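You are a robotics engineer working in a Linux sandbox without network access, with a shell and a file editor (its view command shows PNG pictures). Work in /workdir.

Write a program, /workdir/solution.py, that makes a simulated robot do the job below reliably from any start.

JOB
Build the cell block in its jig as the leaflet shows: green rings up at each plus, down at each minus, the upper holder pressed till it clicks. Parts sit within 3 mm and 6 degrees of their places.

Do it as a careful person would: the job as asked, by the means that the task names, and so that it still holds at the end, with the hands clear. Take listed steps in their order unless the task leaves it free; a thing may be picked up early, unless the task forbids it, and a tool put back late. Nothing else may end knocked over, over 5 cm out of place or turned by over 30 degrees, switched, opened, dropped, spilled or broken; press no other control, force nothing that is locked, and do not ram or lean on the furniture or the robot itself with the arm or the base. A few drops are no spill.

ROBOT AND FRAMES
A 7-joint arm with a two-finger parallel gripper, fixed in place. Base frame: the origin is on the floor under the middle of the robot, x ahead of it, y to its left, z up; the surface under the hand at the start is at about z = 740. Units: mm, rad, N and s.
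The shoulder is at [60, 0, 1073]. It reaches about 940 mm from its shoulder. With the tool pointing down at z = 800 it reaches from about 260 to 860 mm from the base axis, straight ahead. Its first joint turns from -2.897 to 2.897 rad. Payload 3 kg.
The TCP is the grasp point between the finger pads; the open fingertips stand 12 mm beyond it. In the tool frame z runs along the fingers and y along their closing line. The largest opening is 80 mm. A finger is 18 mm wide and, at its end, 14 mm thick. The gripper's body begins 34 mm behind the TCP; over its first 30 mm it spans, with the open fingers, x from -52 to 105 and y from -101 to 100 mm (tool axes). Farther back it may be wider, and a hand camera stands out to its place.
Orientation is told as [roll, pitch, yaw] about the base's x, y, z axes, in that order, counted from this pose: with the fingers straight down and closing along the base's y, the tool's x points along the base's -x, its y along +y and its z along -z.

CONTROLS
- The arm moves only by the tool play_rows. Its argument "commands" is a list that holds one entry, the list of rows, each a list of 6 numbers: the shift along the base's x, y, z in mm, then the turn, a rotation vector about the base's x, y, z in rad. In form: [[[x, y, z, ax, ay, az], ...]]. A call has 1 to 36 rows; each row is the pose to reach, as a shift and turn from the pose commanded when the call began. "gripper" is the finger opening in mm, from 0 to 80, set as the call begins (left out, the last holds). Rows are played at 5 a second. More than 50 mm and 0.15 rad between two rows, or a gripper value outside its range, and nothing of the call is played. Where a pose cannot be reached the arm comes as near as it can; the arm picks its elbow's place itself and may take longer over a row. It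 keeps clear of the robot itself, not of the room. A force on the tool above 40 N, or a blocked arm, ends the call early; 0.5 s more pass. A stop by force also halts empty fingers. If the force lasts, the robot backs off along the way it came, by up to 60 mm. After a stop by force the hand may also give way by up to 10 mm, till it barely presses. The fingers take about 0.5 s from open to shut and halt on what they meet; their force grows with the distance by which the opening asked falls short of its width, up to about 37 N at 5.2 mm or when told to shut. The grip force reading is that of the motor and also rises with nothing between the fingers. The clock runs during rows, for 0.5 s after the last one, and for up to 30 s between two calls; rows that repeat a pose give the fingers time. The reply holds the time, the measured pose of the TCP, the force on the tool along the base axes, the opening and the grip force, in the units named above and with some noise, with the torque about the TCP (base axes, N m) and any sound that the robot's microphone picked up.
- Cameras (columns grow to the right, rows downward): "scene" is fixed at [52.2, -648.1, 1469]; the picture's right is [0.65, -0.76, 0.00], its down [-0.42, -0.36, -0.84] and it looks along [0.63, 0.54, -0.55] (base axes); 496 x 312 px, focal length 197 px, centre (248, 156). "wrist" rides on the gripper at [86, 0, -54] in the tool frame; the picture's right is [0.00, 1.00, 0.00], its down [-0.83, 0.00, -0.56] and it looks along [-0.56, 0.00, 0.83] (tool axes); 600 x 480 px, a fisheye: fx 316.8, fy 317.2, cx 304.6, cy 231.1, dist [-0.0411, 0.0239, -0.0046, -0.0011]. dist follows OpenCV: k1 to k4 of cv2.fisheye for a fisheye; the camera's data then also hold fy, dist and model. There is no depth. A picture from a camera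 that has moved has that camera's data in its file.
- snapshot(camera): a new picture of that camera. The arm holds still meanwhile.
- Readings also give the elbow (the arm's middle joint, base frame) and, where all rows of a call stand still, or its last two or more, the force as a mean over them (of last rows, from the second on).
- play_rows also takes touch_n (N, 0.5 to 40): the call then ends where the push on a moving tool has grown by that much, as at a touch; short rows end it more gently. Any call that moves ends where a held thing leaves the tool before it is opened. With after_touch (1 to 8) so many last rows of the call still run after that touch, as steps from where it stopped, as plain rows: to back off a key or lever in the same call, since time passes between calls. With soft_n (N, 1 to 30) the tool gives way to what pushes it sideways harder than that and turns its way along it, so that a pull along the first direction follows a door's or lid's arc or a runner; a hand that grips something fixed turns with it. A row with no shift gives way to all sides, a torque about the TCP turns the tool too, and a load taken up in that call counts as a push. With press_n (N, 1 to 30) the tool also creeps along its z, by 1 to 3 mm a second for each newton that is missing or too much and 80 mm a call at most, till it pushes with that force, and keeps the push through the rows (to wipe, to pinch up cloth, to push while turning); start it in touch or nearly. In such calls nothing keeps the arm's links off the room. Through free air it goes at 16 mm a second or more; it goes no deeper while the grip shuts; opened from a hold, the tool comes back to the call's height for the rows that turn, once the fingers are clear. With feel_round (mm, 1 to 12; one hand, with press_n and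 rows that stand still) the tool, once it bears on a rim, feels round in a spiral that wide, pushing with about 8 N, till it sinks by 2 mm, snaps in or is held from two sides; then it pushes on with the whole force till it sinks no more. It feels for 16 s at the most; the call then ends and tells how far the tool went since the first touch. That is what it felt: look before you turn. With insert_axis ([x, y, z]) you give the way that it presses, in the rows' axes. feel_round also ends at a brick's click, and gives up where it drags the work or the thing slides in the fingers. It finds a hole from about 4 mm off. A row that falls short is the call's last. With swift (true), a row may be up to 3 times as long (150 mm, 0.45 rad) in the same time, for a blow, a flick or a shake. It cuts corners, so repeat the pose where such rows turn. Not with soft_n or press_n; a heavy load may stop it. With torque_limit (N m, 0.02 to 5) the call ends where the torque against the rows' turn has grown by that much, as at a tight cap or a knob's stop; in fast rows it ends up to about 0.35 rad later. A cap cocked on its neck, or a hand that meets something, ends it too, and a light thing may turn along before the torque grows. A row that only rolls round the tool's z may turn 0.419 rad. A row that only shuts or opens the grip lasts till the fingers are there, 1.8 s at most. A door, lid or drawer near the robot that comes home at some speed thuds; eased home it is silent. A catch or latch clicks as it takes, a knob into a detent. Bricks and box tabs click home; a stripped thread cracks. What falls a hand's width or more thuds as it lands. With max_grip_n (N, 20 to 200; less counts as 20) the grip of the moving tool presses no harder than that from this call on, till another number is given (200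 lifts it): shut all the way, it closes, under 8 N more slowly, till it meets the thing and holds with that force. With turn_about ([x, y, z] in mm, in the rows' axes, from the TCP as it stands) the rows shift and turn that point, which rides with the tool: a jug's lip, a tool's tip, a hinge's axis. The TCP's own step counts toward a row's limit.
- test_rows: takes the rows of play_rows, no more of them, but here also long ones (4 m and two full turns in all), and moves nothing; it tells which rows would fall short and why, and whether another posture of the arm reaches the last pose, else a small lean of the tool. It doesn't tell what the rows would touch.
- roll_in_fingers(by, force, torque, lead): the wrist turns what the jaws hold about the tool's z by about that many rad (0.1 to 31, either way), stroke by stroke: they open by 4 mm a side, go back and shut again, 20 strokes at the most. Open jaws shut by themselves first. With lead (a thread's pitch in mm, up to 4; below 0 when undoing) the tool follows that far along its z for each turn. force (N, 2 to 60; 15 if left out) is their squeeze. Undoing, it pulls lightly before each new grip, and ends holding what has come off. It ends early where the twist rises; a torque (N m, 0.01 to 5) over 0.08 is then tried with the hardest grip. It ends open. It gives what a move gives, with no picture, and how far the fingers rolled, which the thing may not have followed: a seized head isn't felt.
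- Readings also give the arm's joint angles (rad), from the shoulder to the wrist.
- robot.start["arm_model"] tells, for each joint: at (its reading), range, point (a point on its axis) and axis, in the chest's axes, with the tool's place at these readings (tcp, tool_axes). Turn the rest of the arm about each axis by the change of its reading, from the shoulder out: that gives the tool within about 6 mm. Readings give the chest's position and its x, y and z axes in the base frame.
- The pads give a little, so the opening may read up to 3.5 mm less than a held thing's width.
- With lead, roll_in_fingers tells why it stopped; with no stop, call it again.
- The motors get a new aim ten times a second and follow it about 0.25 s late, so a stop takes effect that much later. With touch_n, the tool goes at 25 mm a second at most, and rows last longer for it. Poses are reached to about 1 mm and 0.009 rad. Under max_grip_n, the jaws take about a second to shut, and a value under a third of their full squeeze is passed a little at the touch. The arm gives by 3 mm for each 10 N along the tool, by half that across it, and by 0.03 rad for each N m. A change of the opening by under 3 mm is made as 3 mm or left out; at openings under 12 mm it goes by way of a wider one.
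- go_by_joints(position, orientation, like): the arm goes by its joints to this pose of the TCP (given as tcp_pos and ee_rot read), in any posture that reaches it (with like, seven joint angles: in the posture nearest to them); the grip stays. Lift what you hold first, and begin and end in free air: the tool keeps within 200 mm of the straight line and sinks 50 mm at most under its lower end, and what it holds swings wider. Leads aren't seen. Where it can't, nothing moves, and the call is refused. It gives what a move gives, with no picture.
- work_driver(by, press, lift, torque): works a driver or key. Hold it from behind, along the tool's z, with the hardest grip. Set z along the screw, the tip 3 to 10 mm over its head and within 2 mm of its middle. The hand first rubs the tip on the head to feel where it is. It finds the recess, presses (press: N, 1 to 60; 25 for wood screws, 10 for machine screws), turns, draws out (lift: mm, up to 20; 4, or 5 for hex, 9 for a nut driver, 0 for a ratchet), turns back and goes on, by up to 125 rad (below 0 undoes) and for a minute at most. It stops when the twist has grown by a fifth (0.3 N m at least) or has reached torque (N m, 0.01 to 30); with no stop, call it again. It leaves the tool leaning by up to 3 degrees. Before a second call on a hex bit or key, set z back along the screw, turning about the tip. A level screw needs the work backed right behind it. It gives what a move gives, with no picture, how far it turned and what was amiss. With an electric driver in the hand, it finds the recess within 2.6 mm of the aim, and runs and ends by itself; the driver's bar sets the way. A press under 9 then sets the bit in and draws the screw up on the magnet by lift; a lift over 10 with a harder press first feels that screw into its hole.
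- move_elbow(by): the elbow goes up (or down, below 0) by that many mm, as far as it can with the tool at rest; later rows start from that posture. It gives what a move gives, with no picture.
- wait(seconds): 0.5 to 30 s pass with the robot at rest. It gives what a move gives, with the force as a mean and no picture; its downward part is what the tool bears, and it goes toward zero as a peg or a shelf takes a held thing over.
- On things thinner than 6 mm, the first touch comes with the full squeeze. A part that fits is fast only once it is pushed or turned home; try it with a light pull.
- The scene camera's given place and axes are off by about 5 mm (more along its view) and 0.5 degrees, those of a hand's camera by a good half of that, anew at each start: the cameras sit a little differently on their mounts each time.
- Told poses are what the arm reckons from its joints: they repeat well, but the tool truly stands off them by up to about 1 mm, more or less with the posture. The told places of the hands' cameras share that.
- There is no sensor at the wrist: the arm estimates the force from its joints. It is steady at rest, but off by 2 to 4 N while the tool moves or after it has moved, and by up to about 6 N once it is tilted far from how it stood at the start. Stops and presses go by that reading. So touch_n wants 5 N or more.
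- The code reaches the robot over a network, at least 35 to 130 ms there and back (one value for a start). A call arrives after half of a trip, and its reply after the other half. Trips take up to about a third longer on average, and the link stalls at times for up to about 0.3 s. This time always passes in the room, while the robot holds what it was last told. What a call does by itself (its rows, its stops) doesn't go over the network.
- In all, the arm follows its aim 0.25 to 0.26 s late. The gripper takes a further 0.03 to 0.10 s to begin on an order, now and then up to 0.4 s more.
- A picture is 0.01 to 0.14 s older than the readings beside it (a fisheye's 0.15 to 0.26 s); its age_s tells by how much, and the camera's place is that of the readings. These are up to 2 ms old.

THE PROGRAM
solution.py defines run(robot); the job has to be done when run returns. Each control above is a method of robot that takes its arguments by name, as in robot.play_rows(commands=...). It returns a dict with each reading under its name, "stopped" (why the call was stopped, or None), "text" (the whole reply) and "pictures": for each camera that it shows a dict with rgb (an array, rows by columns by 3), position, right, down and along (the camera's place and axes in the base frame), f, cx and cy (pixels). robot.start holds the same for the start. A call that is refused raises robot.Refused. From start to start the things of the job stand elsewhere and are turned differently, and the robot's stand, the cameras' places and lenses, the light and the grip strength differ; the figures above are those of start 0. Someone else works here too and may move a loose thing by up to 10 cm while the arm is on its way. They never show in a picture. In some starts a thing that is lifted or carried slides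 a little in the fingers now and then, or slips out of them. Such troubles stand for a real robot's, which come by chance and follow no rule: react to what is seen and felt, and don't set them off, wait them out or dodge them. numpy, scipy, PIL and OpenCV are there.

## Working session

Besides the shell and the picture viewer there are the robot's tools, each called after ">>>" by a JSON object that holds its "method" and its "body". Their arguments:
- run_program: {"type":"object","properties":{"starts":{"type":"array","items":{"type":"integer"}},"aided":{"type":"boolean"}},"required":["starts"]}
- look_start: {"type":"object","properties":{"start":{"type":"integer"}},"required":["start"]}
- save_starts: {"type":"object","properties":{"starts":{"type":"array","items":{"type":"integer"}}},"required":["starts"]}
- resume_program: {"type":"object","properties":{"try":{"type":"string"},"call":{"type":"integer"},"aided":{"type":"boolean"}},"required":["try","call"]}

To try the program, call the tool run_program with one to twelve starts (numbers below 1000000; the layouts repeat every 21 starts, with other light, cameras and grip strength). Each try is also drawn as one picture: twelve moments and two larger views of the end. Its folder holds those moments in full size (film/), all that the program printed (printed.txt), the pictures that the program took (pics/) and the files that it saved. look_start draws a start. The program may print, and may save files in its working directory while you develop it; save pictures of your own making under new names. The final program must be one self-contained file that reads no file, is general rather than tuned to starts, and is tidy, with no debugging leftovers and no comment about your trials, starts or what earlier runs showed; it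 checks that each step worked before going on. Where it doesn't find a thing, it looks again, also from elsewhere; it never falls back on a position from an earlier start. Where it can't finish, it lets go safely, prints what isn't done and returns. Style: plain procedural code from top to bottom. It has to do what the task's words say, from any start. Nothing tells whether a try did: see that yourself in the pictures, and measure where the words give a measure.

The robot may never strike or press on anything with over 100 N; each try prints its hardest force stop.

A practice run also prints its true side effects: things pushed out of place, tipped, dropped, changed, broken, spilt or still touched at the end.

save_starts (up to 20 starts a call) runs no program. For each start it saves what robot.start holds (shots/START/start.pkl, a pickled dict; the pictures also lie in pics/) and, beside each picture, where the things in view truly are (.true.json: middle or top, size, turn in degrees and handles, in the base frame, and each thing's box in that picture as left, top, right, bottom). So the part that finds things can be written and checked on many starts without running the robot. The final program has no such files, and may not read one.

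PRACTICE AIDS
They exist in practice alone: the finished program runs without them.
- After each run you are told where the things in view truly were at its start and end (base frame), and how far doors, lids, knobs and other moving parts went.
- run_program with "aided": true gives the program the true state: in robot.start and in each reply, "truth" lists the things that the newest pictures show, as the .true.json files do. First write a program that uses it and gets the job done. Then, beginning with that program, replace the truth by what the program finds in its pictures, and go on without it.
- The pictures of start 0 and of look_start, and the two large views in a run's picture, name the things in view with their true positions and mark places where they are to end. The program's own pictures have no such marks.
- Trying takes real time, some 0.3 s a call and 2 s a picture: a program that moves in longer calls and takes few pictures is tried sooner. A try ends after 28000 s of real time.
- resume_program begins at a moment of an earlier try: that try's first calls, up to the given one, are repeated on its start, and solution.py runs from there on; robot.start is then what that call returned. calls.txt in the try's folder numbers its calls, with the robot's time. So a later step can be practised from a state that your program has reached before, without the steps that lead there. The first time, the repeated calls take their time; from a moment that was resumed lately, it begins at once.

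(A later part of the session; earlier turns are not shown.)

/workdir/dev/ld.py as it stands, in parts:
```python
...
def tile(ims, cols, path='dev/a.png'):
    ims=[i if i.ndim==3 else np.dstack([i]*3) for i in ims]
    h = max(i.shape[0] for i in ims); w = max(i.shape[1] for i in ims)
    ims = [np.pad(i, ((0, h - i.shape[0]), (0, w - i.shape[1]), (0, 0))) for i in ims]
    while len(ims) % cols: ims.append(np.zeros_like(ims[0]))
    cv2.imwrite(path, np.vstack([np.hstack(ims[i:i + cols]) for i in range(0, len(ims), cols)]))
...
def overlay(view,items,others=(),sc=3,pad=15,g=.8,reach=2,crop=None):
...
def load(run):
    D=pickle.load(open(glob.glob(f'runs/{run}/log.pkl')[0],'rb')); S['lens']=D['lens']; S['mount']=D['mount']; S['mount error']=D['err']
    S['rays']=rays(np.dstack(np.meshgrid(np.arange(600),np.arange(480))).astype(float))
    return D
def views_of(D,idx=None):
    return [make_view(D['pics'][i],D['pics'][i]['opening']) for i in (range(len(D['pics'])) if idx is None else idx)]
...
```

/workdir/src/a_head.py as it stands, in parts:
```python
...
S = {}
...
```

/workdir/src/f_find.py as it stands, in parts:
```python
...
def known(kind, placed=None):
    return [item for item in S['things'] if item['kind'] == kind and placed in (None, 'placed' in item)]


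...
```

```bash
cd /workdir; cut -c1-150 runs/010_start0/printed.txt | grep -v CHECK | head -70; head -12 runs/010_start16/printed.txt | cut -c1-150; sed -n '1,4p;26,34p' runs/010_start0/calls.txt | cut -c1-200
```

```text
[33 p15] pick lower holder [-0.33 -0.11 -0.26  0.2  -0.15 -0.18] width 4.4 37.4
[36 p16] grip [-0.5   0.34 -0.95 -0.27  0.35 -0.37] 0.86
[36 p16] base [ 0.1   0.27  0.14 -0.11  0.03 -0.02] 0.85
[41 p16] settled [ 0.19  0.05  0.37 -0.01 -0.04 -0.05] [-0.1, -0.3, 0.9]
[42 p16] >> stopped in row 8: the force on the tool changed by as much as was asked; the commanded pose now lies on the row's line, as far along as th
[42 p16] down stopped in row 8: the force on the tool changed by as much as was asked; the commanded pose now lies on the row's line, as far along as 
[46 p17] placed [ 0.04  0.2   1.77 -0.12 -0.18 -0.09] 0.86
[46 p17] cell [643.99  -7.22 775.27] [30.  0.  0.] 0.0
[54 p19] pick cell [ 0.23  0.01  0.14  0.02 -0.02 -0.08] width 20.9 37.2
[57 p20] grip [ 1.34  0.89 -0.96  0.28 -0.7   0.16] 0.62
[57 p20] base [0.55 0.27 0.97 0.09 0.01 0.07] 0.92
[64 p20] settled [ 0.26  0.18  0.06 -0.01  0.03 -0.06] [1.3, -0.6, -0.5]
[65 p20] down None [-0.26  0.69 -0.35 -0.01  0.03 -0.06] [-0.5, 0.2, 1.1]
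[69 p21] placed [ 0.41 -0.09 -0.16  0.05 -0.33  0.  ] 0.87
[69 p21] cell [572.57 315.11 775.22] [60.  0. -0.] 0.0
[76 p23] pick cell [ 0.33 -0.07 -0.25 -0.15 -0.07  0.02] width 20.9 36.7
[79 p24] grip [ 0.86  0.57 -0.81  0.77 -0.77  0.14] 0.63
[79 p24] base [-0.12 -0.12 -0.52 -0.    0.04  0.1 ] 0.91
[86 p24] settled [-0.26 -0.31  0.23 -0.23  0.1  -0.27] [1.4, -0.7, 0.2]
[87 p24] down None [-0.48 -0.1  -0.77 -0.23  0.15 -0.15] [-0.2, -0.4, 3.2]
[91 p25] placed [ 0.32 -0.02 -0.5   0.06  0.32  0.  ] 0.89
[91 p25] cell [ 727.09 -147.59  780.49] [45.  0. -0.] 0.0
[101 p27] pick cell [ 0.34  0.11 -0.13  0.15 -0.09  0.02] width 20.9 37.4
[104 p28] grip [ 1.1   0.88 -1.18  0.21 -0.9   0.1 ] 0.55
[104 p28] base [ 0.15  0.24 -0.01  0.08  0.11 -0.08] 0.73
[111 p28] settled [0.28 0.09 0.36 0.1  0.17 0.41] [1.3, -0.7, 0.1]
[112 p28] down None [ 0.02  0.08 -0.94  0.1   0.17  0.41] [-1.2, 0.1, 4.6]
[116 p29] placed [ 0.15 -0.09 -0.72 -0.04  0.48 -0.  ] 0.81
[116 p29] cell [833.26   9.88 774.26] [15. -0. -0.] 0.0
[124 p31] pick cell [-0.3  -0.65  0.47 -0.17  0.14 -0.01] width 20.7 37.3
[127 p32] grip [ 0.38  0.17 -0.01  0.1   0.3   0.21] 0.52
[127 p32] base [ 0.09 -0.3  -0.55 -0.08  0.01  0.09] 0.89
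[134 p32] settled [ 0.36 -0.24  0.13 -0.2  -0.35 -0.26] [2.1, -0.5, 0.1]
[135 p32] down None [ 0.13 -0.02 -1.17 -0.09 -0.35 -0.26] [0.8, -1.8, 4.3]
[139 p33] placed [-0.85 -0.2   1.6  -0.3   0.26 -0.  ] 0.85
[139 p33] cell [655.12 520.22 775.01] [75.  0.  0.] 0.0
[146 p35] pick cell [ 0.11  0.27  0.29  0.19 -0.33 -0.23] width 20.7 37.0
[149 p36] grip [ 1.05  1.07 -0.79 -0.13 -0.54 -0.05] 0.43
[149 p36] base [ 0.18  0.16  0.2   0.02 -0.17 -0.01] 0.87
[150 p36] settled [ 0.02 -0.01  0.37 -0.19 -0.07 -0.19] [2.2, 0.8, 1.9]
[151 p36] down None [ 0.18 -0.04 -1.02 -0.19 -0.19 -0.19] [-0.8, -0.5, 5.1]
[155 p37] placed [-0.32 -0.85  0.49 -0.64  0.4   0.  ] 0.75
[155 p37] cell [775.84 431.1  780.84] [60.   12.12 -7.  ] 0.0
[162 p39] pick cell [ 0.05  0.56  0.13 -0.24 -0.24 -0.19] width 20.7 36.9
[165 p40] grip [-0.02  1.35 -0.5   0.39 -0.48 -0.01] 0.67
[165 p40] base [-0.29 -0.1   0.21  0.01 -0.04 -0.05] 0.86
[172 p40] settled [-0.15 -0.74 -0.3  -0.21  0.02  0.19] [-0.3, -2.5, -0.1]
[173 p40] >> stopped in row 5: the force on the tool changed by as much as was asked; the commanded pose now lies on the row's line, as far along as t
[173 p40] down stopped in row 5: the force on the tool changed by as much as was asked; the commanded pose now lies on the row's line, as far along as
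[177 p41] placed [ 0. -0.  0.  0. -0.  0.] 0.0
[177 p41] cell [ 680.72 -102.15  782.29] [15.  0. -0.] 0.0
[185 p43] pick cell [0.16 0.38 0.31 0.06 0.06 0.17] width 20.9 36.9
[188 p44] grip [ 1.56  0.79 -1.4  -0.22  2.67 -0.25] 0.65
[188 p44] base [ 0.12  0.21 -0.14  0.02 -0.02 -0.09] 0.78
[189 p44] settled [-0.    0.04  0.06 -0.   -0.24  0.05] [1.6, -3.3, 1.5]
[190 p44] down None [-0.06  0.64 -1.34 -0.12 -0.35  0.05] [-1.3, -0.6, 6.2]
[194 p45] placed [ 0.43 -0.27  0.64  0.31 -0.92 -0.  ] 0.93
[194 p45] cell [ 681.1  -193.62  781.33] [15.  0. -0.] 0.0
[205 p47] pick cell [ 0.65  0.32 -0.66 -0.01 -0.05 -0.  ] width 20.7 36.8
[208 p48] grip [ 2.01  0.57 -1.61  0.12  0.53  0.39] 0.64
[208 p48] base [ 0.01 -0.2  -0.85 -0.12  0.09 -0.03] 0.44
[214 p48] settled [-0.01 -0.18 -0.27 -0.05  0.09 -0.14] [0.5, -1.0, 0.6]
[215 p48] >> stopped in row 9: the force on the tool changed by as much as was asked; the commanded pose now lies on the row's line, as far along as t
[215 p48] down stopped in row 9: the force on the tool changed by as much as was asked; the commanded pose now lies on the row's line, as far along as
[219 p49] placed [ 0.06  0.04 -0.53  0.22 -1.08  0.  ] 0.94
[219 p49] cell [ 726.98 -194.03  782.1 ] [15. -0. -0.] 0.0
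[226 p51] pick cell [-0.52  0.4  -0.38 -0.06 -0.06  0.18] width 20.7 36.7
[229 p52] grip [ 2.01  1.08 -1.48 -0.55  2.93  0.29] 0.63
[229 p52] base [ 0.09  0.1   0.11  0.12  0.02 -0.09] 0.63
[231 p52] settled [-0.02 -0.19 -0.07 -0.19  0.08  0.05] [0.4, -1.4, -0.5]
[26 p13] CHECKPOINT stock
[39 p15] pick lower holder [-0.03  0.19 -0.65  0.07 -0.03 -0.23] width 4.4 39.6
[42 p16] grip [ 0.48  1.09 -1.12  0.33  0.18 -0.04] 0.86
[42 p16] base [-0.03 -0.07  0.14 -0.06  0.12 -0.04] 0.9
[49 p16] settled [ 0.05  0.45  0.09  0.16 -0.18  0.03] [-0.6, 0.3, -0.3]
[50 p16] >> stopped in row 8: the force on the tool changed by as much as was asked; the commanded pose now lies on the row's line, as far along as th
[50 p16] down stopped in row 8: the force on the tool changed by as much as was asked; the commanded pose now lies on the row's line, as far along as 
[54 p17] placed [ 0.42 -0.34  1.96 -0.04 -0.07  0.32] 0.85
[54 p17] CHECKPOINT lower
[54 p17] cell [ 539.98 -212.99  774.91] [-0. -0.  0.] 0.0
[64 p19] pick cell [ 0.08 -0.02  0.33 -0.06  0.17  0.29] width 20.6 39.9
[67 p20] grip [ 1.04  0.87  0.21 -0.73 -0.55 -1.12] 0.67
1 15.0 s play_rows
2 15.1 s snapshot
3 19.7 s play_rows
4 19.8 s snapshot
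26 57.0 s snapshot
27 78.5 s play_rows
28 78.6 s snapshot
29 80.3 s play_rows
30 80.4 s snapshot
31 81.8 s play_rows
32 83.9 s play_rows
33 85.5 s play_rows
34 87.3 s play_rows
```

```bash
cd /workdir; cat > dev/t16.py <<'E'
exec(open('/workdir/dev/ld.py').read())
D=load('010_start0'); ims=[]
for i in (20,36,40,48,56,39):
    v=views_of(D,[i])[0]; S['things']=D['pics'][i]['things']
    H=[t for t in S['things'] if 'hold' in t and 'placed' not in t]
    if H:
        it=H[0]; it['pose']=v['tool']@it['hold']['grip']; its=[it,known('lower holder')[0]]
    else: its=[min(known('cell'),key=lambda c:np.linalg.norm(c['pose'][:3,3]-v['tool'][:3,3]))]
    ims.append(overlay(v,its,known('cell',True),sc=1.5,crop=(90,40,510,460)))
tile(ims,3)
E
python dev/t16.py
```

```text
(no output)
```

View /workdir/dev/a.png

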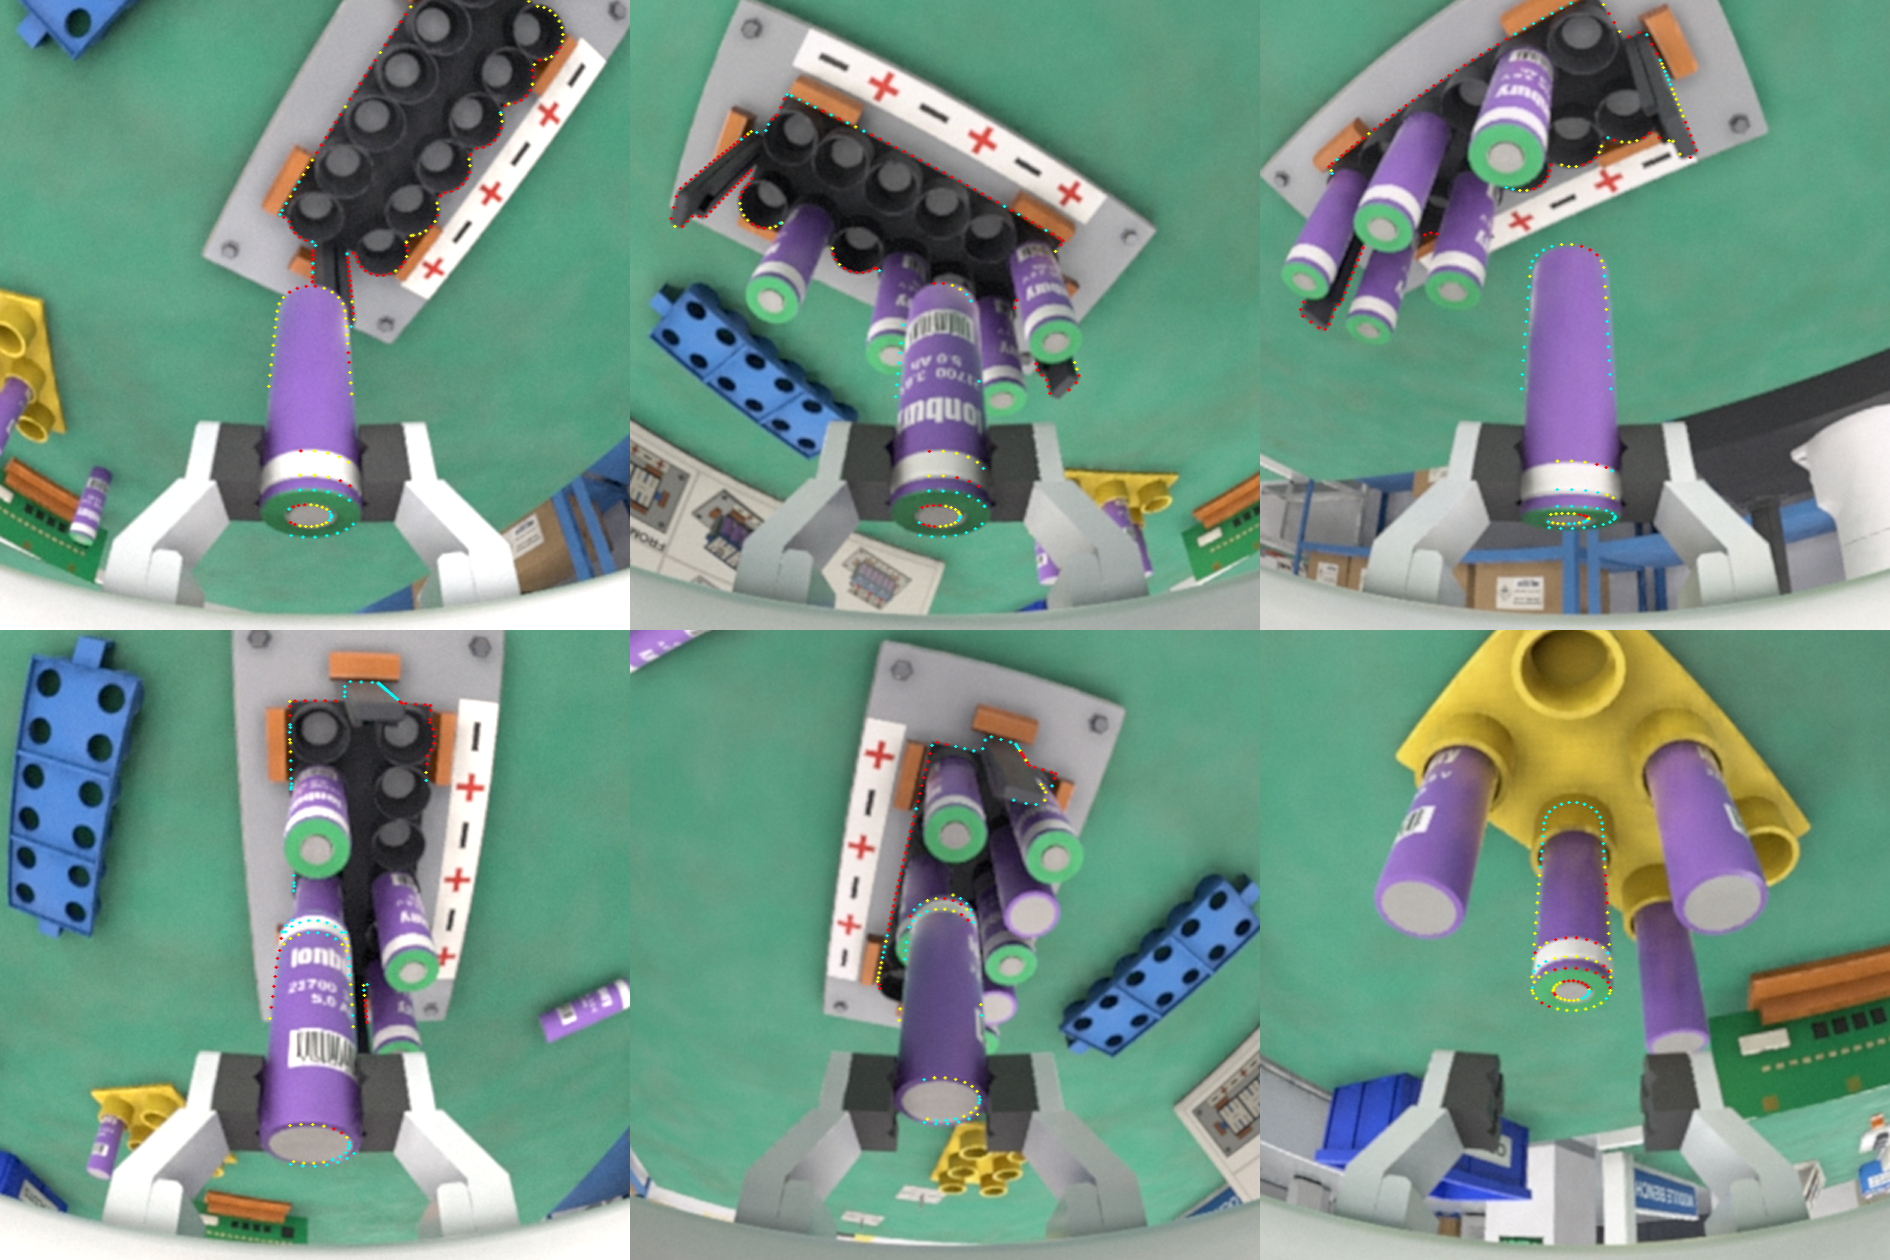

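```bash
cd /workdir; ls; wc -l src/* dev/*.py; cat src/a_head.py src/b_pics.py src/c_models.py
```

```text
dev
pics
runs
shots
solution.py
src
start0
   83 src/a_head.py
   85 src/b_pics.py
   69 src/c_models.py
  196 src/d_fit.py
  122 src/e_arm.py
  111 src/f_find.py
   97 src/g_plan.py
   85 src/h_hand.py
   55 dev/bundle.py
   13 dev/col.py
   14 dev/ex1.py
    6 dev/ex2.py
   20 dev/ex3.py
   81 dev/fit.py
   31 dev/hook.py
   49 dev/ld.py
   48 dev/lib.py
   42 dev/m_jig.py
   29 dev/m_low.py
   11 dev/m_rest.py
   29 dev/m_up.py
    7 dev/mk.py
    8 dev/mont.py
   32 dev/mv.py
   20 dev/reach.py
   11 dev/show.py
    7 dev/t1.py
   17 dev/t10.py
   10 dev/t11.py
   19 dev/t12.py
    7 dev/t13.py
   16 dev/t14.py
   21 dev/t15.py
   10 dev/t16.py
   13 dev/t2.py
   11 dev/t3.py
    6 dev/t4.py
   15 dev/t5.py
   17 dev/t6.py
   15 dev/t7.py
   26 dev/t8.py
   11 dev/t9.py
 1575 total
"""Build a 2 x 6 cell block in its jig, guided by the hand camera.

Lengths are in mm. A pose is a 4 x 4 matrix in the base frame.
"""
import cv2
import numpy as np
from scipy.ndimage import gaussian_filter1d, maximum_filter, uniform_filter1d
from scipy.spatial.transform import Rotation

TABLE = 740.0
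SHOULDER = np.array([60.0, 0.0, 1073.0])
FINGERS_DOWN = np.diag([-1.0, 1.0, -1.0])

# What the program knows: the robot, its last reading, the pose last commanded,
# the correction of the camera's mount, and the things on the bench.
S = {}


class Trouble(Exception):
    """A step did not work."""


# ---------------------------------------------------------------- poses

def pose(position=(0, 0, 0), rotation=np.eye(3)):
    T = np.eye(4)
    T[:3, :3], T[:3, 3] = rotation, position
    return T


def turn(axis, degrees):
    return Rotation.from_euler(axis, degrees, degrees=True).as_matrix()


def flat(x, y, z, yaw=0.0):
    return pose((x, y, z), turn('z', yaw))


def nudge(step):
    """The pose of a shift (mm) and a rotation vector (degrees)."""
    return pose(step[:3], Rotation.from_rotvec(np.radians(step[3:])).as_matrix())


def as_step(T):
    return np.r_[T[:3, 3], np.degrees(Rotation.from_matrix(T[:3, :3]).as_rotvec())]


def inv(T):
    return np.linalg.inv(T)


def move(T, points):
    return np.asarray(points, float) @ T[:3, :3].T + T[:3, 3]


def raised(T, height):
    return pose((0, 0, height)) @ T


def yaw_of(T):
    return np.degrees(np.arctan2(T[1, 0], T[0, 0]))


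def wrap(degrees, period=360):
    return (degrees + period / 2) % period - period / 2


def bearing(point):
    return np.degrees(np.arctan2(point[1] - SHOULDER[1], point[0] - SHOULDER[0]))


def radius(point):
    return np.hypot(point[0] - SHOULDER[0], point[1] - SHOULDER[1])


def polar(distance, azimuth, z):
    a = np.radians(azimuth)
    return np.array([SHOULDER[0] + distance * np.cos(a), SHOULDER[1] + distance * np.sin(a), z])


def unit(v):
    return v / (np.linalg.norm(v, axis=-1, keepdims=True) + 1e-12)


# ---------------------------------------------------------------- pictures

# Colour classes, one bit each, so that they can be joined with |.
MAT, PURPLE, BLUE, ORANGE, YELLOW, RED, BLACK, GREY, RING, PCB, HIDDEN = (1 << i for i in range(11))
MAT_RGB = np.array([74.0, 140.0, 109.0])


def balance(rgb):
    """Scale the colours so that the bench mat looks the same in any light."""
    r, g, b = rgb[::4, ::4].reshape(-1, 3).T + 1.0
    mat = (g > 50) & (abs(r / g - 0.53) < 0.16) & (abs(b / g - 0.78) < 0.16)
    if mat.sum() > 400:
        S['gain'] = MAT_RGB / np.median(np.c_[r, g, b][mat], axis=0)
    return (rgb * S.get('gain', 1.0)).astype(np.float32)


def classify(rgb):
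    h, s, v = cv2.split(cv2.cvtColor(cv2.GaussianBlur(rgb, (0, 0), 0.6), cv2.COLOR_RGB2HSV))
    rules = [((v < 85) & (s * v < 18), BLACK),
             (s < 0.2, GREY),
             ((h > 243) & (h < 320), PURPLE),
             ((h > 195) & (h <= 243), BLUE),
             ((h >= 320) | (h < 10), RED),
             (h < 36, ORANGE),
             (h < 75, YELLOW),
             ((s > 0.42) & (h < 145) & (v > 140), RING),
             ((s > 0.6) & (h < 152), PCB)]
    return np.select(*zip(*rules), MAT).astype(np.uint16)


def camera_pose(picture):
    u, _, v = np.linalg.svd(np.array([picture[k] for k in ('right', 'down', 'along')], float).T)
    return pose(picture['position'], u @ v)


def project(points):
    """Pixels of points given in the fisheye camera's frame."""
    focal, middle, k = S['lens']
    r = np.hypot(points[..., 0], points[..., 1]) + 1e-9
    a = np.minimum(np.arctan2(r, points[..., 2]), 1.5)
    return middle + focal * points[..., :2] * (a * np.polyval(k, a * a) / r)[..., None]


def rays(pixels):
    """Directions, in the camera's frame, in which these pixels look."""
    focal, middle, k = S['lens']
    xy = (pixels - middle) / focal
    a = d = np.linalg.norm(xy, axis=-1, keepdims=True) + 1e-9
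    for _ in range(6):
        a = d / np.polyval(k, a * a)
    return np.concatenate([xy * np.sin(a) / d, np.cos(a)], -1)


def learn_camera(picture, tool):
    """Note the lens, the camera's place on the tool, and where each pixel looks."""
    S['lens'] = (np.array([picture['f'], picture['fy']]), np.array([picture['cx'], picture['cy']]),
                 np.r_[picture['dist'][::-1], 1.0])
    S['mount'], S['mount error'] = inv(tool) @ camera_pose(picture), np.zeros(6)
    rows, columns = picture['rgb'].shape[:2]
    S['rays'] = rays(np.dstack(np.meshgrid(np.arange(columns), np.arange(rows))).astype(float))


def make_view(picture, opening):
    """A picture with its colour classes; the hand and the dark corners count as hidden."""
    rgb = balance(picture['rgb'].astype(np.float32))
    label = classify(rgb)
    eye, d = S['mount'][:3, 3], S['rays'] @ S['mount'][:3, :3].T
    back = np.maximum(-d[..., 0], 1e-6)
    fingers = ((eye[2] + (eye[0] - 11) * d[..., 2] / back < 15)
               & ((eye[0] + 9) * abs(d[..., 1]) / back > opening / 2 - 3))
    label[fingers | (back > 2.6 * d[..., 2]) | (S['rays'][..., 2] < 0.5)] = HIDDEN
    label[[0, -1]] = label[:, [0, -1]] = HIDDEN
    return {'rgb': rgb, 'label': label, 'tool': camera_pose(picture) @ inv(S['mount'])}


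def camera_of(view):
    return view['tool'] @ S['mount'] @ nudge(S['mount error'])


def labels_at(view, pixels):
    rows, columns = view['label'].shape
    return view['label'][np.clip(np.rint(pixels[..., 1]).astype(int), 0, rows - 1),
                         np.clip(np.rint(pixels[..., 0]).astype(int), 0, columns - 1)]


# ---------------------------------------------------------------- shapes of the things

def prism(colour, outline, z0, z1):
    """A convex upright solid: its bounding planes, and points along its edges."""
    a = np.array(outline, float)
    b = np.roll(a, -1, 0)
    sides = np.c_[unit(b - a)[:, ::-1] * (1, -1), np.zeros(len(a))]
    up = np.array([0, 0, 1.0])
    edges = []
    for i, side in enumerate(sides):
        for p, q, other in (((*a[i], z1), (*b[i], z1), up), ((*a[i], z0), (*b[i], z0), -up),
                            ((*a[i], z0), (*a[i], z1), sides[i - 1])):
            p, q = np.array(p), np.array(q)
            count = max(1, int(np.linalg.norm(q - p) / 4))
            edges += [(p + (q - p) * (k + 0.5) / count, unit(q - p), side, other) for k in range(count)]
    return {'colour': colour, 'outline': a, 'z': (z0, z1), 'edges': np.array(edges),
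            'normals': np.vstack([sides, up, -up]), 'offsets': np.r_[(sides[:, :2] * a).sum(1), z1, -z0]}


def box(colour, x0, x1, y0, y1, z0, z1):
    (x0, x1), (y0, y1) = sorted((x0, x1)), sorted((y0, y1))
    return prism(colour, [(x0, y0), (x1, y0), (x1, y1), (x0, y1)], z0, z1)


def rod(colour, x, y, r, z0, z1):
    a = np.arange(24) * np.pi / 12
    return prism(colour, np.c_[np.cos(a), np.sin(a)] * r * 1.005 + (x, y), z0, z1)


BOTH = (-1, 1)
COLUMNS = (np.arange(6) - 2.5) * 24.5
SOCKETS = [(u, v) for v in (17.5, -17.5) for u in COLUMNS]
POCKETS = (-49.0, 0.0, 49.0)
MARKS_AT = -52.0
SLEEVE = PURPLE | BLUE | RED

# The block's frame has x along its rows and y away from the jig's strip of marks.
# A cell's z points to its plus end; the board's chips face its -y.
SHAPES = {
    'jig': [box(GREY, -115, 115, -61.5, 54.9, -8, 0)]
    + [box(ORANGE, s * 40.4, s * 72.5, t * 31.1, t * 40.4, 0, 7.3) for s in BOTH for t in BOTH]
    + [box(ORANGE, s * 84.3, s * 95.4, -14, 14, 0, 8) for s in BOTH],
    'lower holder': [box(BLACK, -73.7, 73.7, -29.9, 29.9, 0, 1.8)]
    + [rod(BLACK, u, v, 11.8, 1.8, 15.3) for u, v in SOCKETS]
    + [box(BLACK, s * 78, s * 82.4, -6.9, 6.9, 0, 72.2) for s in BOTH]
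    + [box(BLACK, s * 73.7, s * 78, -6.9, 6.9, 0, 60.2) for s in BOTH],
    'upper holder': [box(BLUE, -73.5, 73.5, -29.6, 29.6, 9.4, 11.7), box(BLUE, -86.2, 86.2, -7, 7, 9.4, 11.7)]
    + [box(BLUE, -73.5, 73.5, s * 28.7, s * 29.6, 11.7, 14.5) for s in BOTH]
    + [box(BLUE, s * 72.6, s * 73.5, -28.7, 28.7, 11.7, 14.5) for s in BOTH]
    + [box(BLUE, s * 84, s * 86.2, -7, 7, 1, 9.4) for s in BOTH]
    + [rod(BLUE, u, v, 12.1, 0, 9.4) for u, v in SOCKETS],
    'cell': [rod(SLEEVE, 0, 0, 10.5, -34.8, 25.5), rod(GREY, 0, 0, 10.5, 25.5, 31.5),
             rod(SLEEVE, 0, 0, 10.5, 31.5, 34.8), rod(GREY, 0, 0, 8.5, -35, -34.8),
             rod(RING, 0, 0, 10.2, 34.8, 34.9), rod(GREY, 0, 0, 4.7, 34.9, 35)],
    'board': [box(PCB, -76.9, 76.9, -0.8, 0.8, 0, 65.8), box(GREY, 33, 60, -4.2, -0.8, 18.2, 28.1),
              box(BLACK, -60, -44, -2.5, -0.8, 16.2, 32)]
    + [box(BLACK, x - 4.5, x + 4.5, -2.5, -0.8, 18, 28) for x in (-27.4, -14.4, -1.5, 11.5)],
    'stand': [box(ORANGE, -49.7, 49.7, -30, 30, 0, 6), box(ORANGE, -45.3, 45.3, -11.7, 11.7, 6, 18.5)],
    'plate': [box(GREY, -22.5, 22.5, -27, 27, 0, 0.4), box(GREY, -7, 7, -0.3, 0.3, 0.4, 20)],
    'caddy': [box(YELLOW, -66, 66, -43, 43, 0, 6)]
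    + [rod(YELLOW, x, y, 14, 6, 24) for x in (-46, 0, 46) for y in (-23, 23)],
    'leaflet': [box(GREY, -215, 215, 0, 40, 0, 300)],
}


def thing(kind, T):
    return {'kind': kind, 'pose': T}
```

```bash
cd /workdir; cat src/d_fit.py src/e_arm.py
```

```text
# ---------------------------------------------------------------- measuring poses

def first_hits(things, eye, directions):
    """Distance and colour of the first solid on each ray."""
    distance, colour = np.full(len(directions), np.inf), np.zeros(len(directions), int)
    for item in things:
        back = inv(item['pose'])
        o, d = move(back, eye), directions @ back[:3, :3].T
        for part in SHAPES[item['kind']]:
            along = d @ part['normals'].T + 1e-12
            t = (part['offsets'] - part['normals'] @ o) / along
            enter = np.where(along < 0, t, 0).max(1)
            hit = (enter < np.where(along > 0, t, np.inf).min(1)) & (enter < distance)
            distance[hit], colour[hit] = enter[hit], part['colour']
    return distance, colour


def outline(view, item, others):
    """Points of a thing where its colour should meet another in this view, with the edge's normal."""
    parts = SHAPES[item['kind']]
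    edges = np.vstack([part['edges'] for part in parts])
    colour = np.concatenate([np.full(len(part['edges']), part['colour']) for part in parts])
    camera = camera_of(view)
    seen = inv(camera) @ item['pose']
    sight = inv(seen)[:3, 3] - edges[:, 0]
    keep = (sight * edges[:, 2]).sum(1) * (sight * edges[:, 3]).sum(1) < 0
    keep &= labels_at(view, project(move(seen, edges[:, 0]))) != HIDDEN
    if item['kind'] == 'jig':
        keep &= edges[:, 0, 2] > -1
    edges, colour, sight = edges[keep], colour[keep], sight[keep]
    points = edges[:, 0]
    pixels = project(move(seen, points))
    outward = np.cross(edges[:, 1], sight)
    outward *= np.sign((outward * (edges[:, 2] + edges[:, 3])).sum(1))[:, None]
    normals = unit(project(move(seen, points + 0.1 * edges[:, 1])) - pixels)[:, ::-1] * (1, -1)
    normals *= np.sign((normals * (project(move(seen, points + 0.1 * unit(outward))) - pixels)).sum(1))[:, None]
    probes = np.vstack([pixels + k * normals for k in (-1.5, 0.3, 2.5)])
    distance, met = first_hits([item] + others, camera[:3, 3], rays(probes) @ camera[:3, :3].T)
    distance, same = distance.reshape(3, -1), met.reshape(3, -1) == colour
    keep = same[0] & ~same[1:].any(0) & (distance[1] > np.linalg.norm(sight, axis=1) - 3)
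    return points[keep], pixels[keep], normals[keep], colour[keep]


def find_edges(view, pixels, normals, colour, reach):
    """How far out along each normal the colour really ends (pixels), and whether it does.

    Mere shading of the thing's own colour counts little.
    """
    s = np.arange(-reach - 3, reach + 3.01, 0.25)
    line = (pixels[:, None] + s[:, None] * normals[:, None]).astype(np.float32)
    beside = (normals[:, None, ::-1] * (1, -1)).astype(np.float32)
    rgb = sum(cv2.remap(view['rgb'], line + k * beside, None, cv2.INTER_CUBIC) for k in (-1, 0, 1)) / 3
    label = labels_at(view, line)
    inside = ((label & colour[:, None]) > 0).astype(float)
    own = unit((rgb * inside[..., None]).sum(1))[:, None] * np.where(colour == BLACK, 0, 0.85)[:, None, None]
    change = gaussian_filter1d(rgb, 2.5, axis=1, order=1) * 4
    slope = np.linalg.norm(change - unit(own) * (change * own).sum(2, keepdims=True), axis=2)
    inside = uniform_filter1d(inside, 7, axis=1)
    gate = np.clip(inside[:, 4:-20] - inside[:, 20:-4], 0, 1)
    peak = (slope[:, 12:-12] >= slope[:, 11:-13]) & (slope[:, 12:-12] >= slope[:, 13:-11])
    merit = peak * gate * np.sqrt(slope[:, 12:-12]) * np.exp(-0.5 * (s[12:-12] / reach) ** 2)
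    i, k = np.arange(len(pixels)), merit.argmax(1)
    a, b, c = (slope[i, k + 12 + j] for j in (-1, 0, 1))
    found = (merit[i, k] > 0) & (gate[i, k] > 0.4) & (b > 3) & (label[i, k + 24] != HIDDEN)
    return s[k + 12] + 0.125 * (a - c) / np.minimum(a - 2 * b + c, -1e-6), found


def fit(item, views, spread, others=(), reaches=(8, 5, 3, 2), pivot=np.eye(4), mount_spread=np.zeros(6)):
    """Fit a thing's outline to the views; returns its pose and the share of the outline that matches.

    The spreads say how far the pose (in the frame `pivot` of the thing) and the camera's mount may be off.
    """
    start, spreads = item['pose'] @ pivot, np.r_[spread, mount_spread]
    free, x, mount, share = np.flatnonzero(spreads), np.zeros(12), S['mount error'], 0.0
    others = [other for other in others if other is not item]

    def placed(x):
        S['mount error'] = mount + x[6:]
        return start @ nudge(x[:6]) @ inv(pivot)

    for reach in reaches:
        matches, expected = [], 0
        for view in views:
            points, pixels, normals, colour = outline(view, thing(item['kind'], placed(x)), others)
            expected += len(points)
            if len(points):
                out, ok = find_edges(view, pixels, normals, colour, reach)
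                matches.append((view, points[ok], (pixels + out[:, None] * normals)[ok], normals[ok]))
        count = sum(len(match[1]) for match in matches)
        if count < 8:
            return item['pose'], 0.0

        def errors(x):
            T = placed(x)
            return np.concatenate([((project(move(inv(camera_of(view)) @ T, points)) - pixels) * normals).sum(1)
                                   for view, points, pixels, normals in matches])

        for _ in range(5):
            e = errors(x)
            J = np.array([(errors(x + 0.01 * np.eye(12)[k]) - e) / 0.01 for k in free]).T
            w = min(1, 30 * len(views) / count) / 0.3 ** 2 / (1 + (e / (0.25 * reach)) ** 2)
            prior = 1 / spreads[free] ** 2
            x[free] -= np.linalg.solve(J.T @ (w[:, None] * J) + np.diag(prior), J.T @ (w * e) + prior * x[free])
        share = (abs(errors(x)) < 1.2).sum() / expected
    return placed(x), share


# ---------------------------------------------------------------- searching

GRID = 2.0


def plan_view(views, middle, half, z):
    """The level z as the views agree on it: a function from colours to a map of their share."""
    x, y = np.meshgrid(*(m + np.arange(-half, half + 1, GRID) for m in middle[:2]))
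    points = np.dstack([x, y, np.full_like(x, z)])
    shares = {}
    for view in views:
        camera = camera_of(view)
        down = (camera[2, 3] - z) / np.linalg.norm(points - camera[:3, 3], axis=2)
        near = down > 0.45
        label = labels_at(view, project(move(inv(camera), points[near])))
        for colour in np.unique(label[label != HIDDEN]):
            shares.setdefault(colour, np.zeros(x.shape, np.float32))[near] += (label == colour) * down[near] ** 3
    total = sum(shares.values()) + np.full(x.shape, 0.01, np.float32)
    return points, lambda colours: sum(share for colour, share in shares.items() if colour & colours) / total


def stencil(shapes, yaw, size):
    """A mask of these outlines, turned by yaw, with weights that add up to one."""
    mask = np.zeros((4 * size, 4 * size), np.uint8)
    for shape, value in shapes:
        corners = shape['outline'] @ turn('z', yaw)[:2, :2].T * 4 / GRID + 2 * size - 0.5
        cv2.fillConvexPoly(mask, np.rint(corners).astype(np.int32), value)
    mask = cv2.resize(mask.astype(np.float32), (size, size), interpolation=cv2.INTER_AREA)
    return mask / mask.sum()


def patch(colours, weight, shapes, holes=()):
    return colours, weight, [(shape, 1) for shape in shapes] + [(hole, 0) for hole in holes]


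def slab(x, y):
    return box(0, -x, x, -y, y, 0, 1)


def disc(r, x=0.0, y=0.0):
    return rod(0, x, y, r, 0, 1)


def blot(colours, x, y):
    """A rectangle of a colour, with something else around it."""
    return [patch(colours, 1, [slab(x - 2, y - 2)]), patch(colours, -1, [slab(x + 10, y + 10)], [slab(x + 3, y + 3)])]


# How things look from above: the level to look at, the turns to try, and patches of colour.
PATTERNS = {
    'jig': (TABLE + 10, range(0, 360, 4),
            [patch(ORANGE, 0.5, SHAPES['jig'][1:]),
             patch(GREY | RED, 0.5, [box(0, -111, 111, -59, 52, 0, 1)], [slab(96, 41)]),
             patch(GREY | RED, -0.5, [box(0, -124, 124, -71, 64, 0, 1)], [box(0, -116, 116, -63, 56, 0, 1)]),
             patch(RED, 1, [box(0, -70, 70, MARKS_AT - 6, MARKS_AT + 6, 0, 1)])]),
    'lower holder': (TABLE + 8, range(0, 180, 4), blot(BLACK, 76, 30)),
    'upper holder': (TABLE + 10, range(0, 180, 4), blot(BLUE, 76, 30)),
    'stand': (TABLE + 10, range(0, 180, 5), blot(ORANGE, 47, 22)),
    'plate': (TABLE, range(0, 180, 6), blot(GREY, 22.5, 27)),
    'caddy': (TABLE + 6, range(0, 180, 5), blot(YELLOW, 66, 43)),
    'leaflet': (TABLE, range(0, 360, 3),
                [patch(GREY, 1, [box(0, -205, 205, 4, 40, 0, 1)]),
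                 patch(GREY, -1, [box(0, -205, 205, -16, -4, 0, 1)]),
                 patch(GREY, -0.5, [box(0, s * 222, s * 250, 0, 20, 0, 1) for s in BOTH])]),
    'plus end': (TABLE + 73, [0], [patch(RING, 1, [disc(9.5)], [disc(5.5)]), patch(GREY, 0.3, [disc(3.5)]),
                                   patch(RING, -1, [disc(17)], [disc(13)])]),
    'minus end': (TABLE + 73, [0], [patch(GREY, 0.8, [disc(7)]), patch(PURPLE, 0.5, [disc(11)], [disc(8.5)]),
                                    patch(GREY, -1, [disc(14)], [disc(11)])]),
    'lying cell': (TABLE + 11, range(0, 180, 6), blot(PURPLE, 35, 10)),
}


def search(views, name, middle, half, least):
    """Places within `half` of `middle` that match a pattern, best first: (score, x, y, yaw)."""
    z, yaws, patches = PATTERNS[name]
    extent = max(np.linalg.norm(shape['outline'], axis=1).max() for _, _, shapes in patches for shape, _ in shapes)
    size = 2 * int(extent / GRID) + 3
    points, share = plan_view(views, middle, half + extent, z)
    maps = [np.asarray(share(colours), np.float32) for colours, _, _ in patches]
    best, best_yaw = np.full(points.shape[:2], -1.0), np.zeros(points.shape[:2])
    for yaw in yaws:
        score = sum(weight * cv2.filter2D(image, -1, stencil(shapes, yaw, size))
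                    for image, (_, weight, shapes) in zip(maps, patches))
        best_yaw[score > best], best = yaw, np.maximum(best, score)
    peaks = (best > least) & (best == maximum_filter(best, size // 2))
    peaks &= (abs(points[..., :2] - middle[:2]) <= half).all(2)
    return sorted(zip(best[peaks], points[peaks, 0], points[peaks, 1], best_yaw[peaks]), reverse=True)


# ---------------------------------------------------------------- the arm

CRUISE = 935.0


def tool_pose(position, yaw, lean=(0, 0)):
    """Fingers down, turned by yaw, then leant by a level rotation vector (degrees)."""
    return pose(position, nudge([0, 0, 0, *lean, 0])[:3, :3] @ turn('z', yaw) @ FINGERS_DOWN)


def angles_of(T):
    """The yaw and lean of a tool pose; the yaw is counted the way the wrist can turn."""
    axis = np.cross((0, 0, -1), T[:3, 2])
    lean = unit(axis)[:2] * np.degrees(np.arctan2(np.linalg.norm(axis), -T[2, 2]))
    yaw = yaw_of(nudge([0, 0, 0, *-lean, 0])[:3, :3] @ T[:3, :3] @ FINGERS_DOWN)
    middle = bearing(T[:3, 3]) + 45
    return np.r_[middle + wrap(yaw - middle), lean]


def reach_left(T):
    """How much farther the arm could stretch at this pose; below zero also where the wrist would not turn."""
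    z = T[:3, 2]
    wrist = T[:3, 3] - 207 * z - SHOULDER
    along = wrist @ z
    if abs(angles_of(T)[0] - bearing(T[:3, 3]) - 45) > 150:
        return -1.0
    return 719 - np.hypot(along, np.linalg.norm(wrist - along * z) - 88)


def note(reply):
    S['reading'] = reply
    S['tool'] = pose(reply['tcp_pos'], Rotation.from_euler('xyz', reply['ee_rot']).as_matrix() @ FINGERS_DOWN)


def leg(a, b, pace):
    """Poses along a straight way from a to b, with a soft start and end; pace is in mm per row."""
    qa, qb = np.r_[a[:3, 3], angles_of(a)], np.r_[b[:3, 3], angles_of(b)]
    count = int(max(np.linalg.norm(qb[:3] - qa[:3]) / pace, np.linalg.norm(qb[3:] - qa[3:]) / 6) + 1)
    t = np.arange(1, count + 1) / count
    t = t - 0.35 * np.sin(2 * np.pi * t) / (2 * np.pi)
    return [tool_pose(q[:3], q[3], q[4:]) for q in qa + t[:, None] * (qb - qa)]


def follow(path, **options):
    """Play these tool poses; returns why the arm stopped early, if it did."""
    while path:
        rows = []
        for T in path[:36]:
            rotation = Rotation.from_matrix(T[:3, :3] @ S['aim'][:3, :3].T).as_rotvec()
            if np.linalg.norm(rotation) > 2.8:
                break
            rows.append([float(x) for x in np.r_[T[:3, 3] - S['aim'][:3, 3], rotation]])
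        note(S['robot'].play_rows(commands=[rows], **options))
        S['aim'], path = path[len(rows) - 1], path[len(rows):]
        stopped = S['reading']['stopped'] or ('out of reach' if 'out of reach' in S['reading']['text'] else None)
        if stopped:
            S['aim'] = S['tool']
            return stopped
    return None


def glide(*targets, pace=34, **options):
    """Go through free air by way of these poses, and come to rest."""
    path = [S['aim']]
    for T in targets:
        path += leg(path[-1], T, pace)
    stopped = follow(path[1:] + [path[-1]] * 2, **options)
    if stopped:
        raise Trouble(f'the arm stopped: {stopped}')


def aloft(T):
    """The pose above T, drawn in from the back of the bench, where the hand can turn and cruise."""
    p = T[:3, 3]
    return pose(polar(min(radius(p), 680), bearing(p), max(p[2], CRUISE)), T[:3, :3])


def above(T):
    return raised(T, max(0, CRUISE - T[2, 3]))


def travel(T, **options):
    """Go up, across and down to T."""
    here = S['aim']
    if np.linalg.norm(as_step(inv(here) @ T)[3:]) < 25 and min(here[2, 3], T[2, 3]) >= CRUISE:
        glide(T, **options)
    else:
        glide(above(here), aloft(here), aloft(T), above(T), T, **options)


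def settle(T, within=0.25):
    """Correct the arm's small errors until the measured pose is T."""
    for _ in range(6):
        error = as_step(inv(S['tool']) @ T)
        if np.linalg.norm(error[:2]) < within and abs(error[2]) < 2 * within and abs(error[3:]).max() < within:
            break
        glide(S['aim'] @ nudge(0.7 * error))
    S['aim'] = T


def fingers(opening, **options):
    """Set the fingers, and return the opening at which they come to rest."""
    follow([S['aim']] * 4, gripper=float(opening), **options)
    return S['reading']['opening']


def look():
    return make_view(S['robot'].snapshot(camera='wrist')['pictures']['wrist'], S['reading']['opening'])


def look_from(T, **options):
    travel(T, **options)
    return look()


def facing(target, yaw, distance, slant=0.0, lean=(0, 0)):
    """The tool pose whose camera is `distance` from the target, which it sees `slant` off the fingers' line."""
    T = tool_pose((0, 0, 0), yaw, lean)
    sight = np.array([-np.sin(np.radians(slant)), 0, np.cos(np.radians(slant))])
    return pose(target - T[:3, :3] @ (S['mount'][:3, 3] + distance * sight), T[:3, :3])
```

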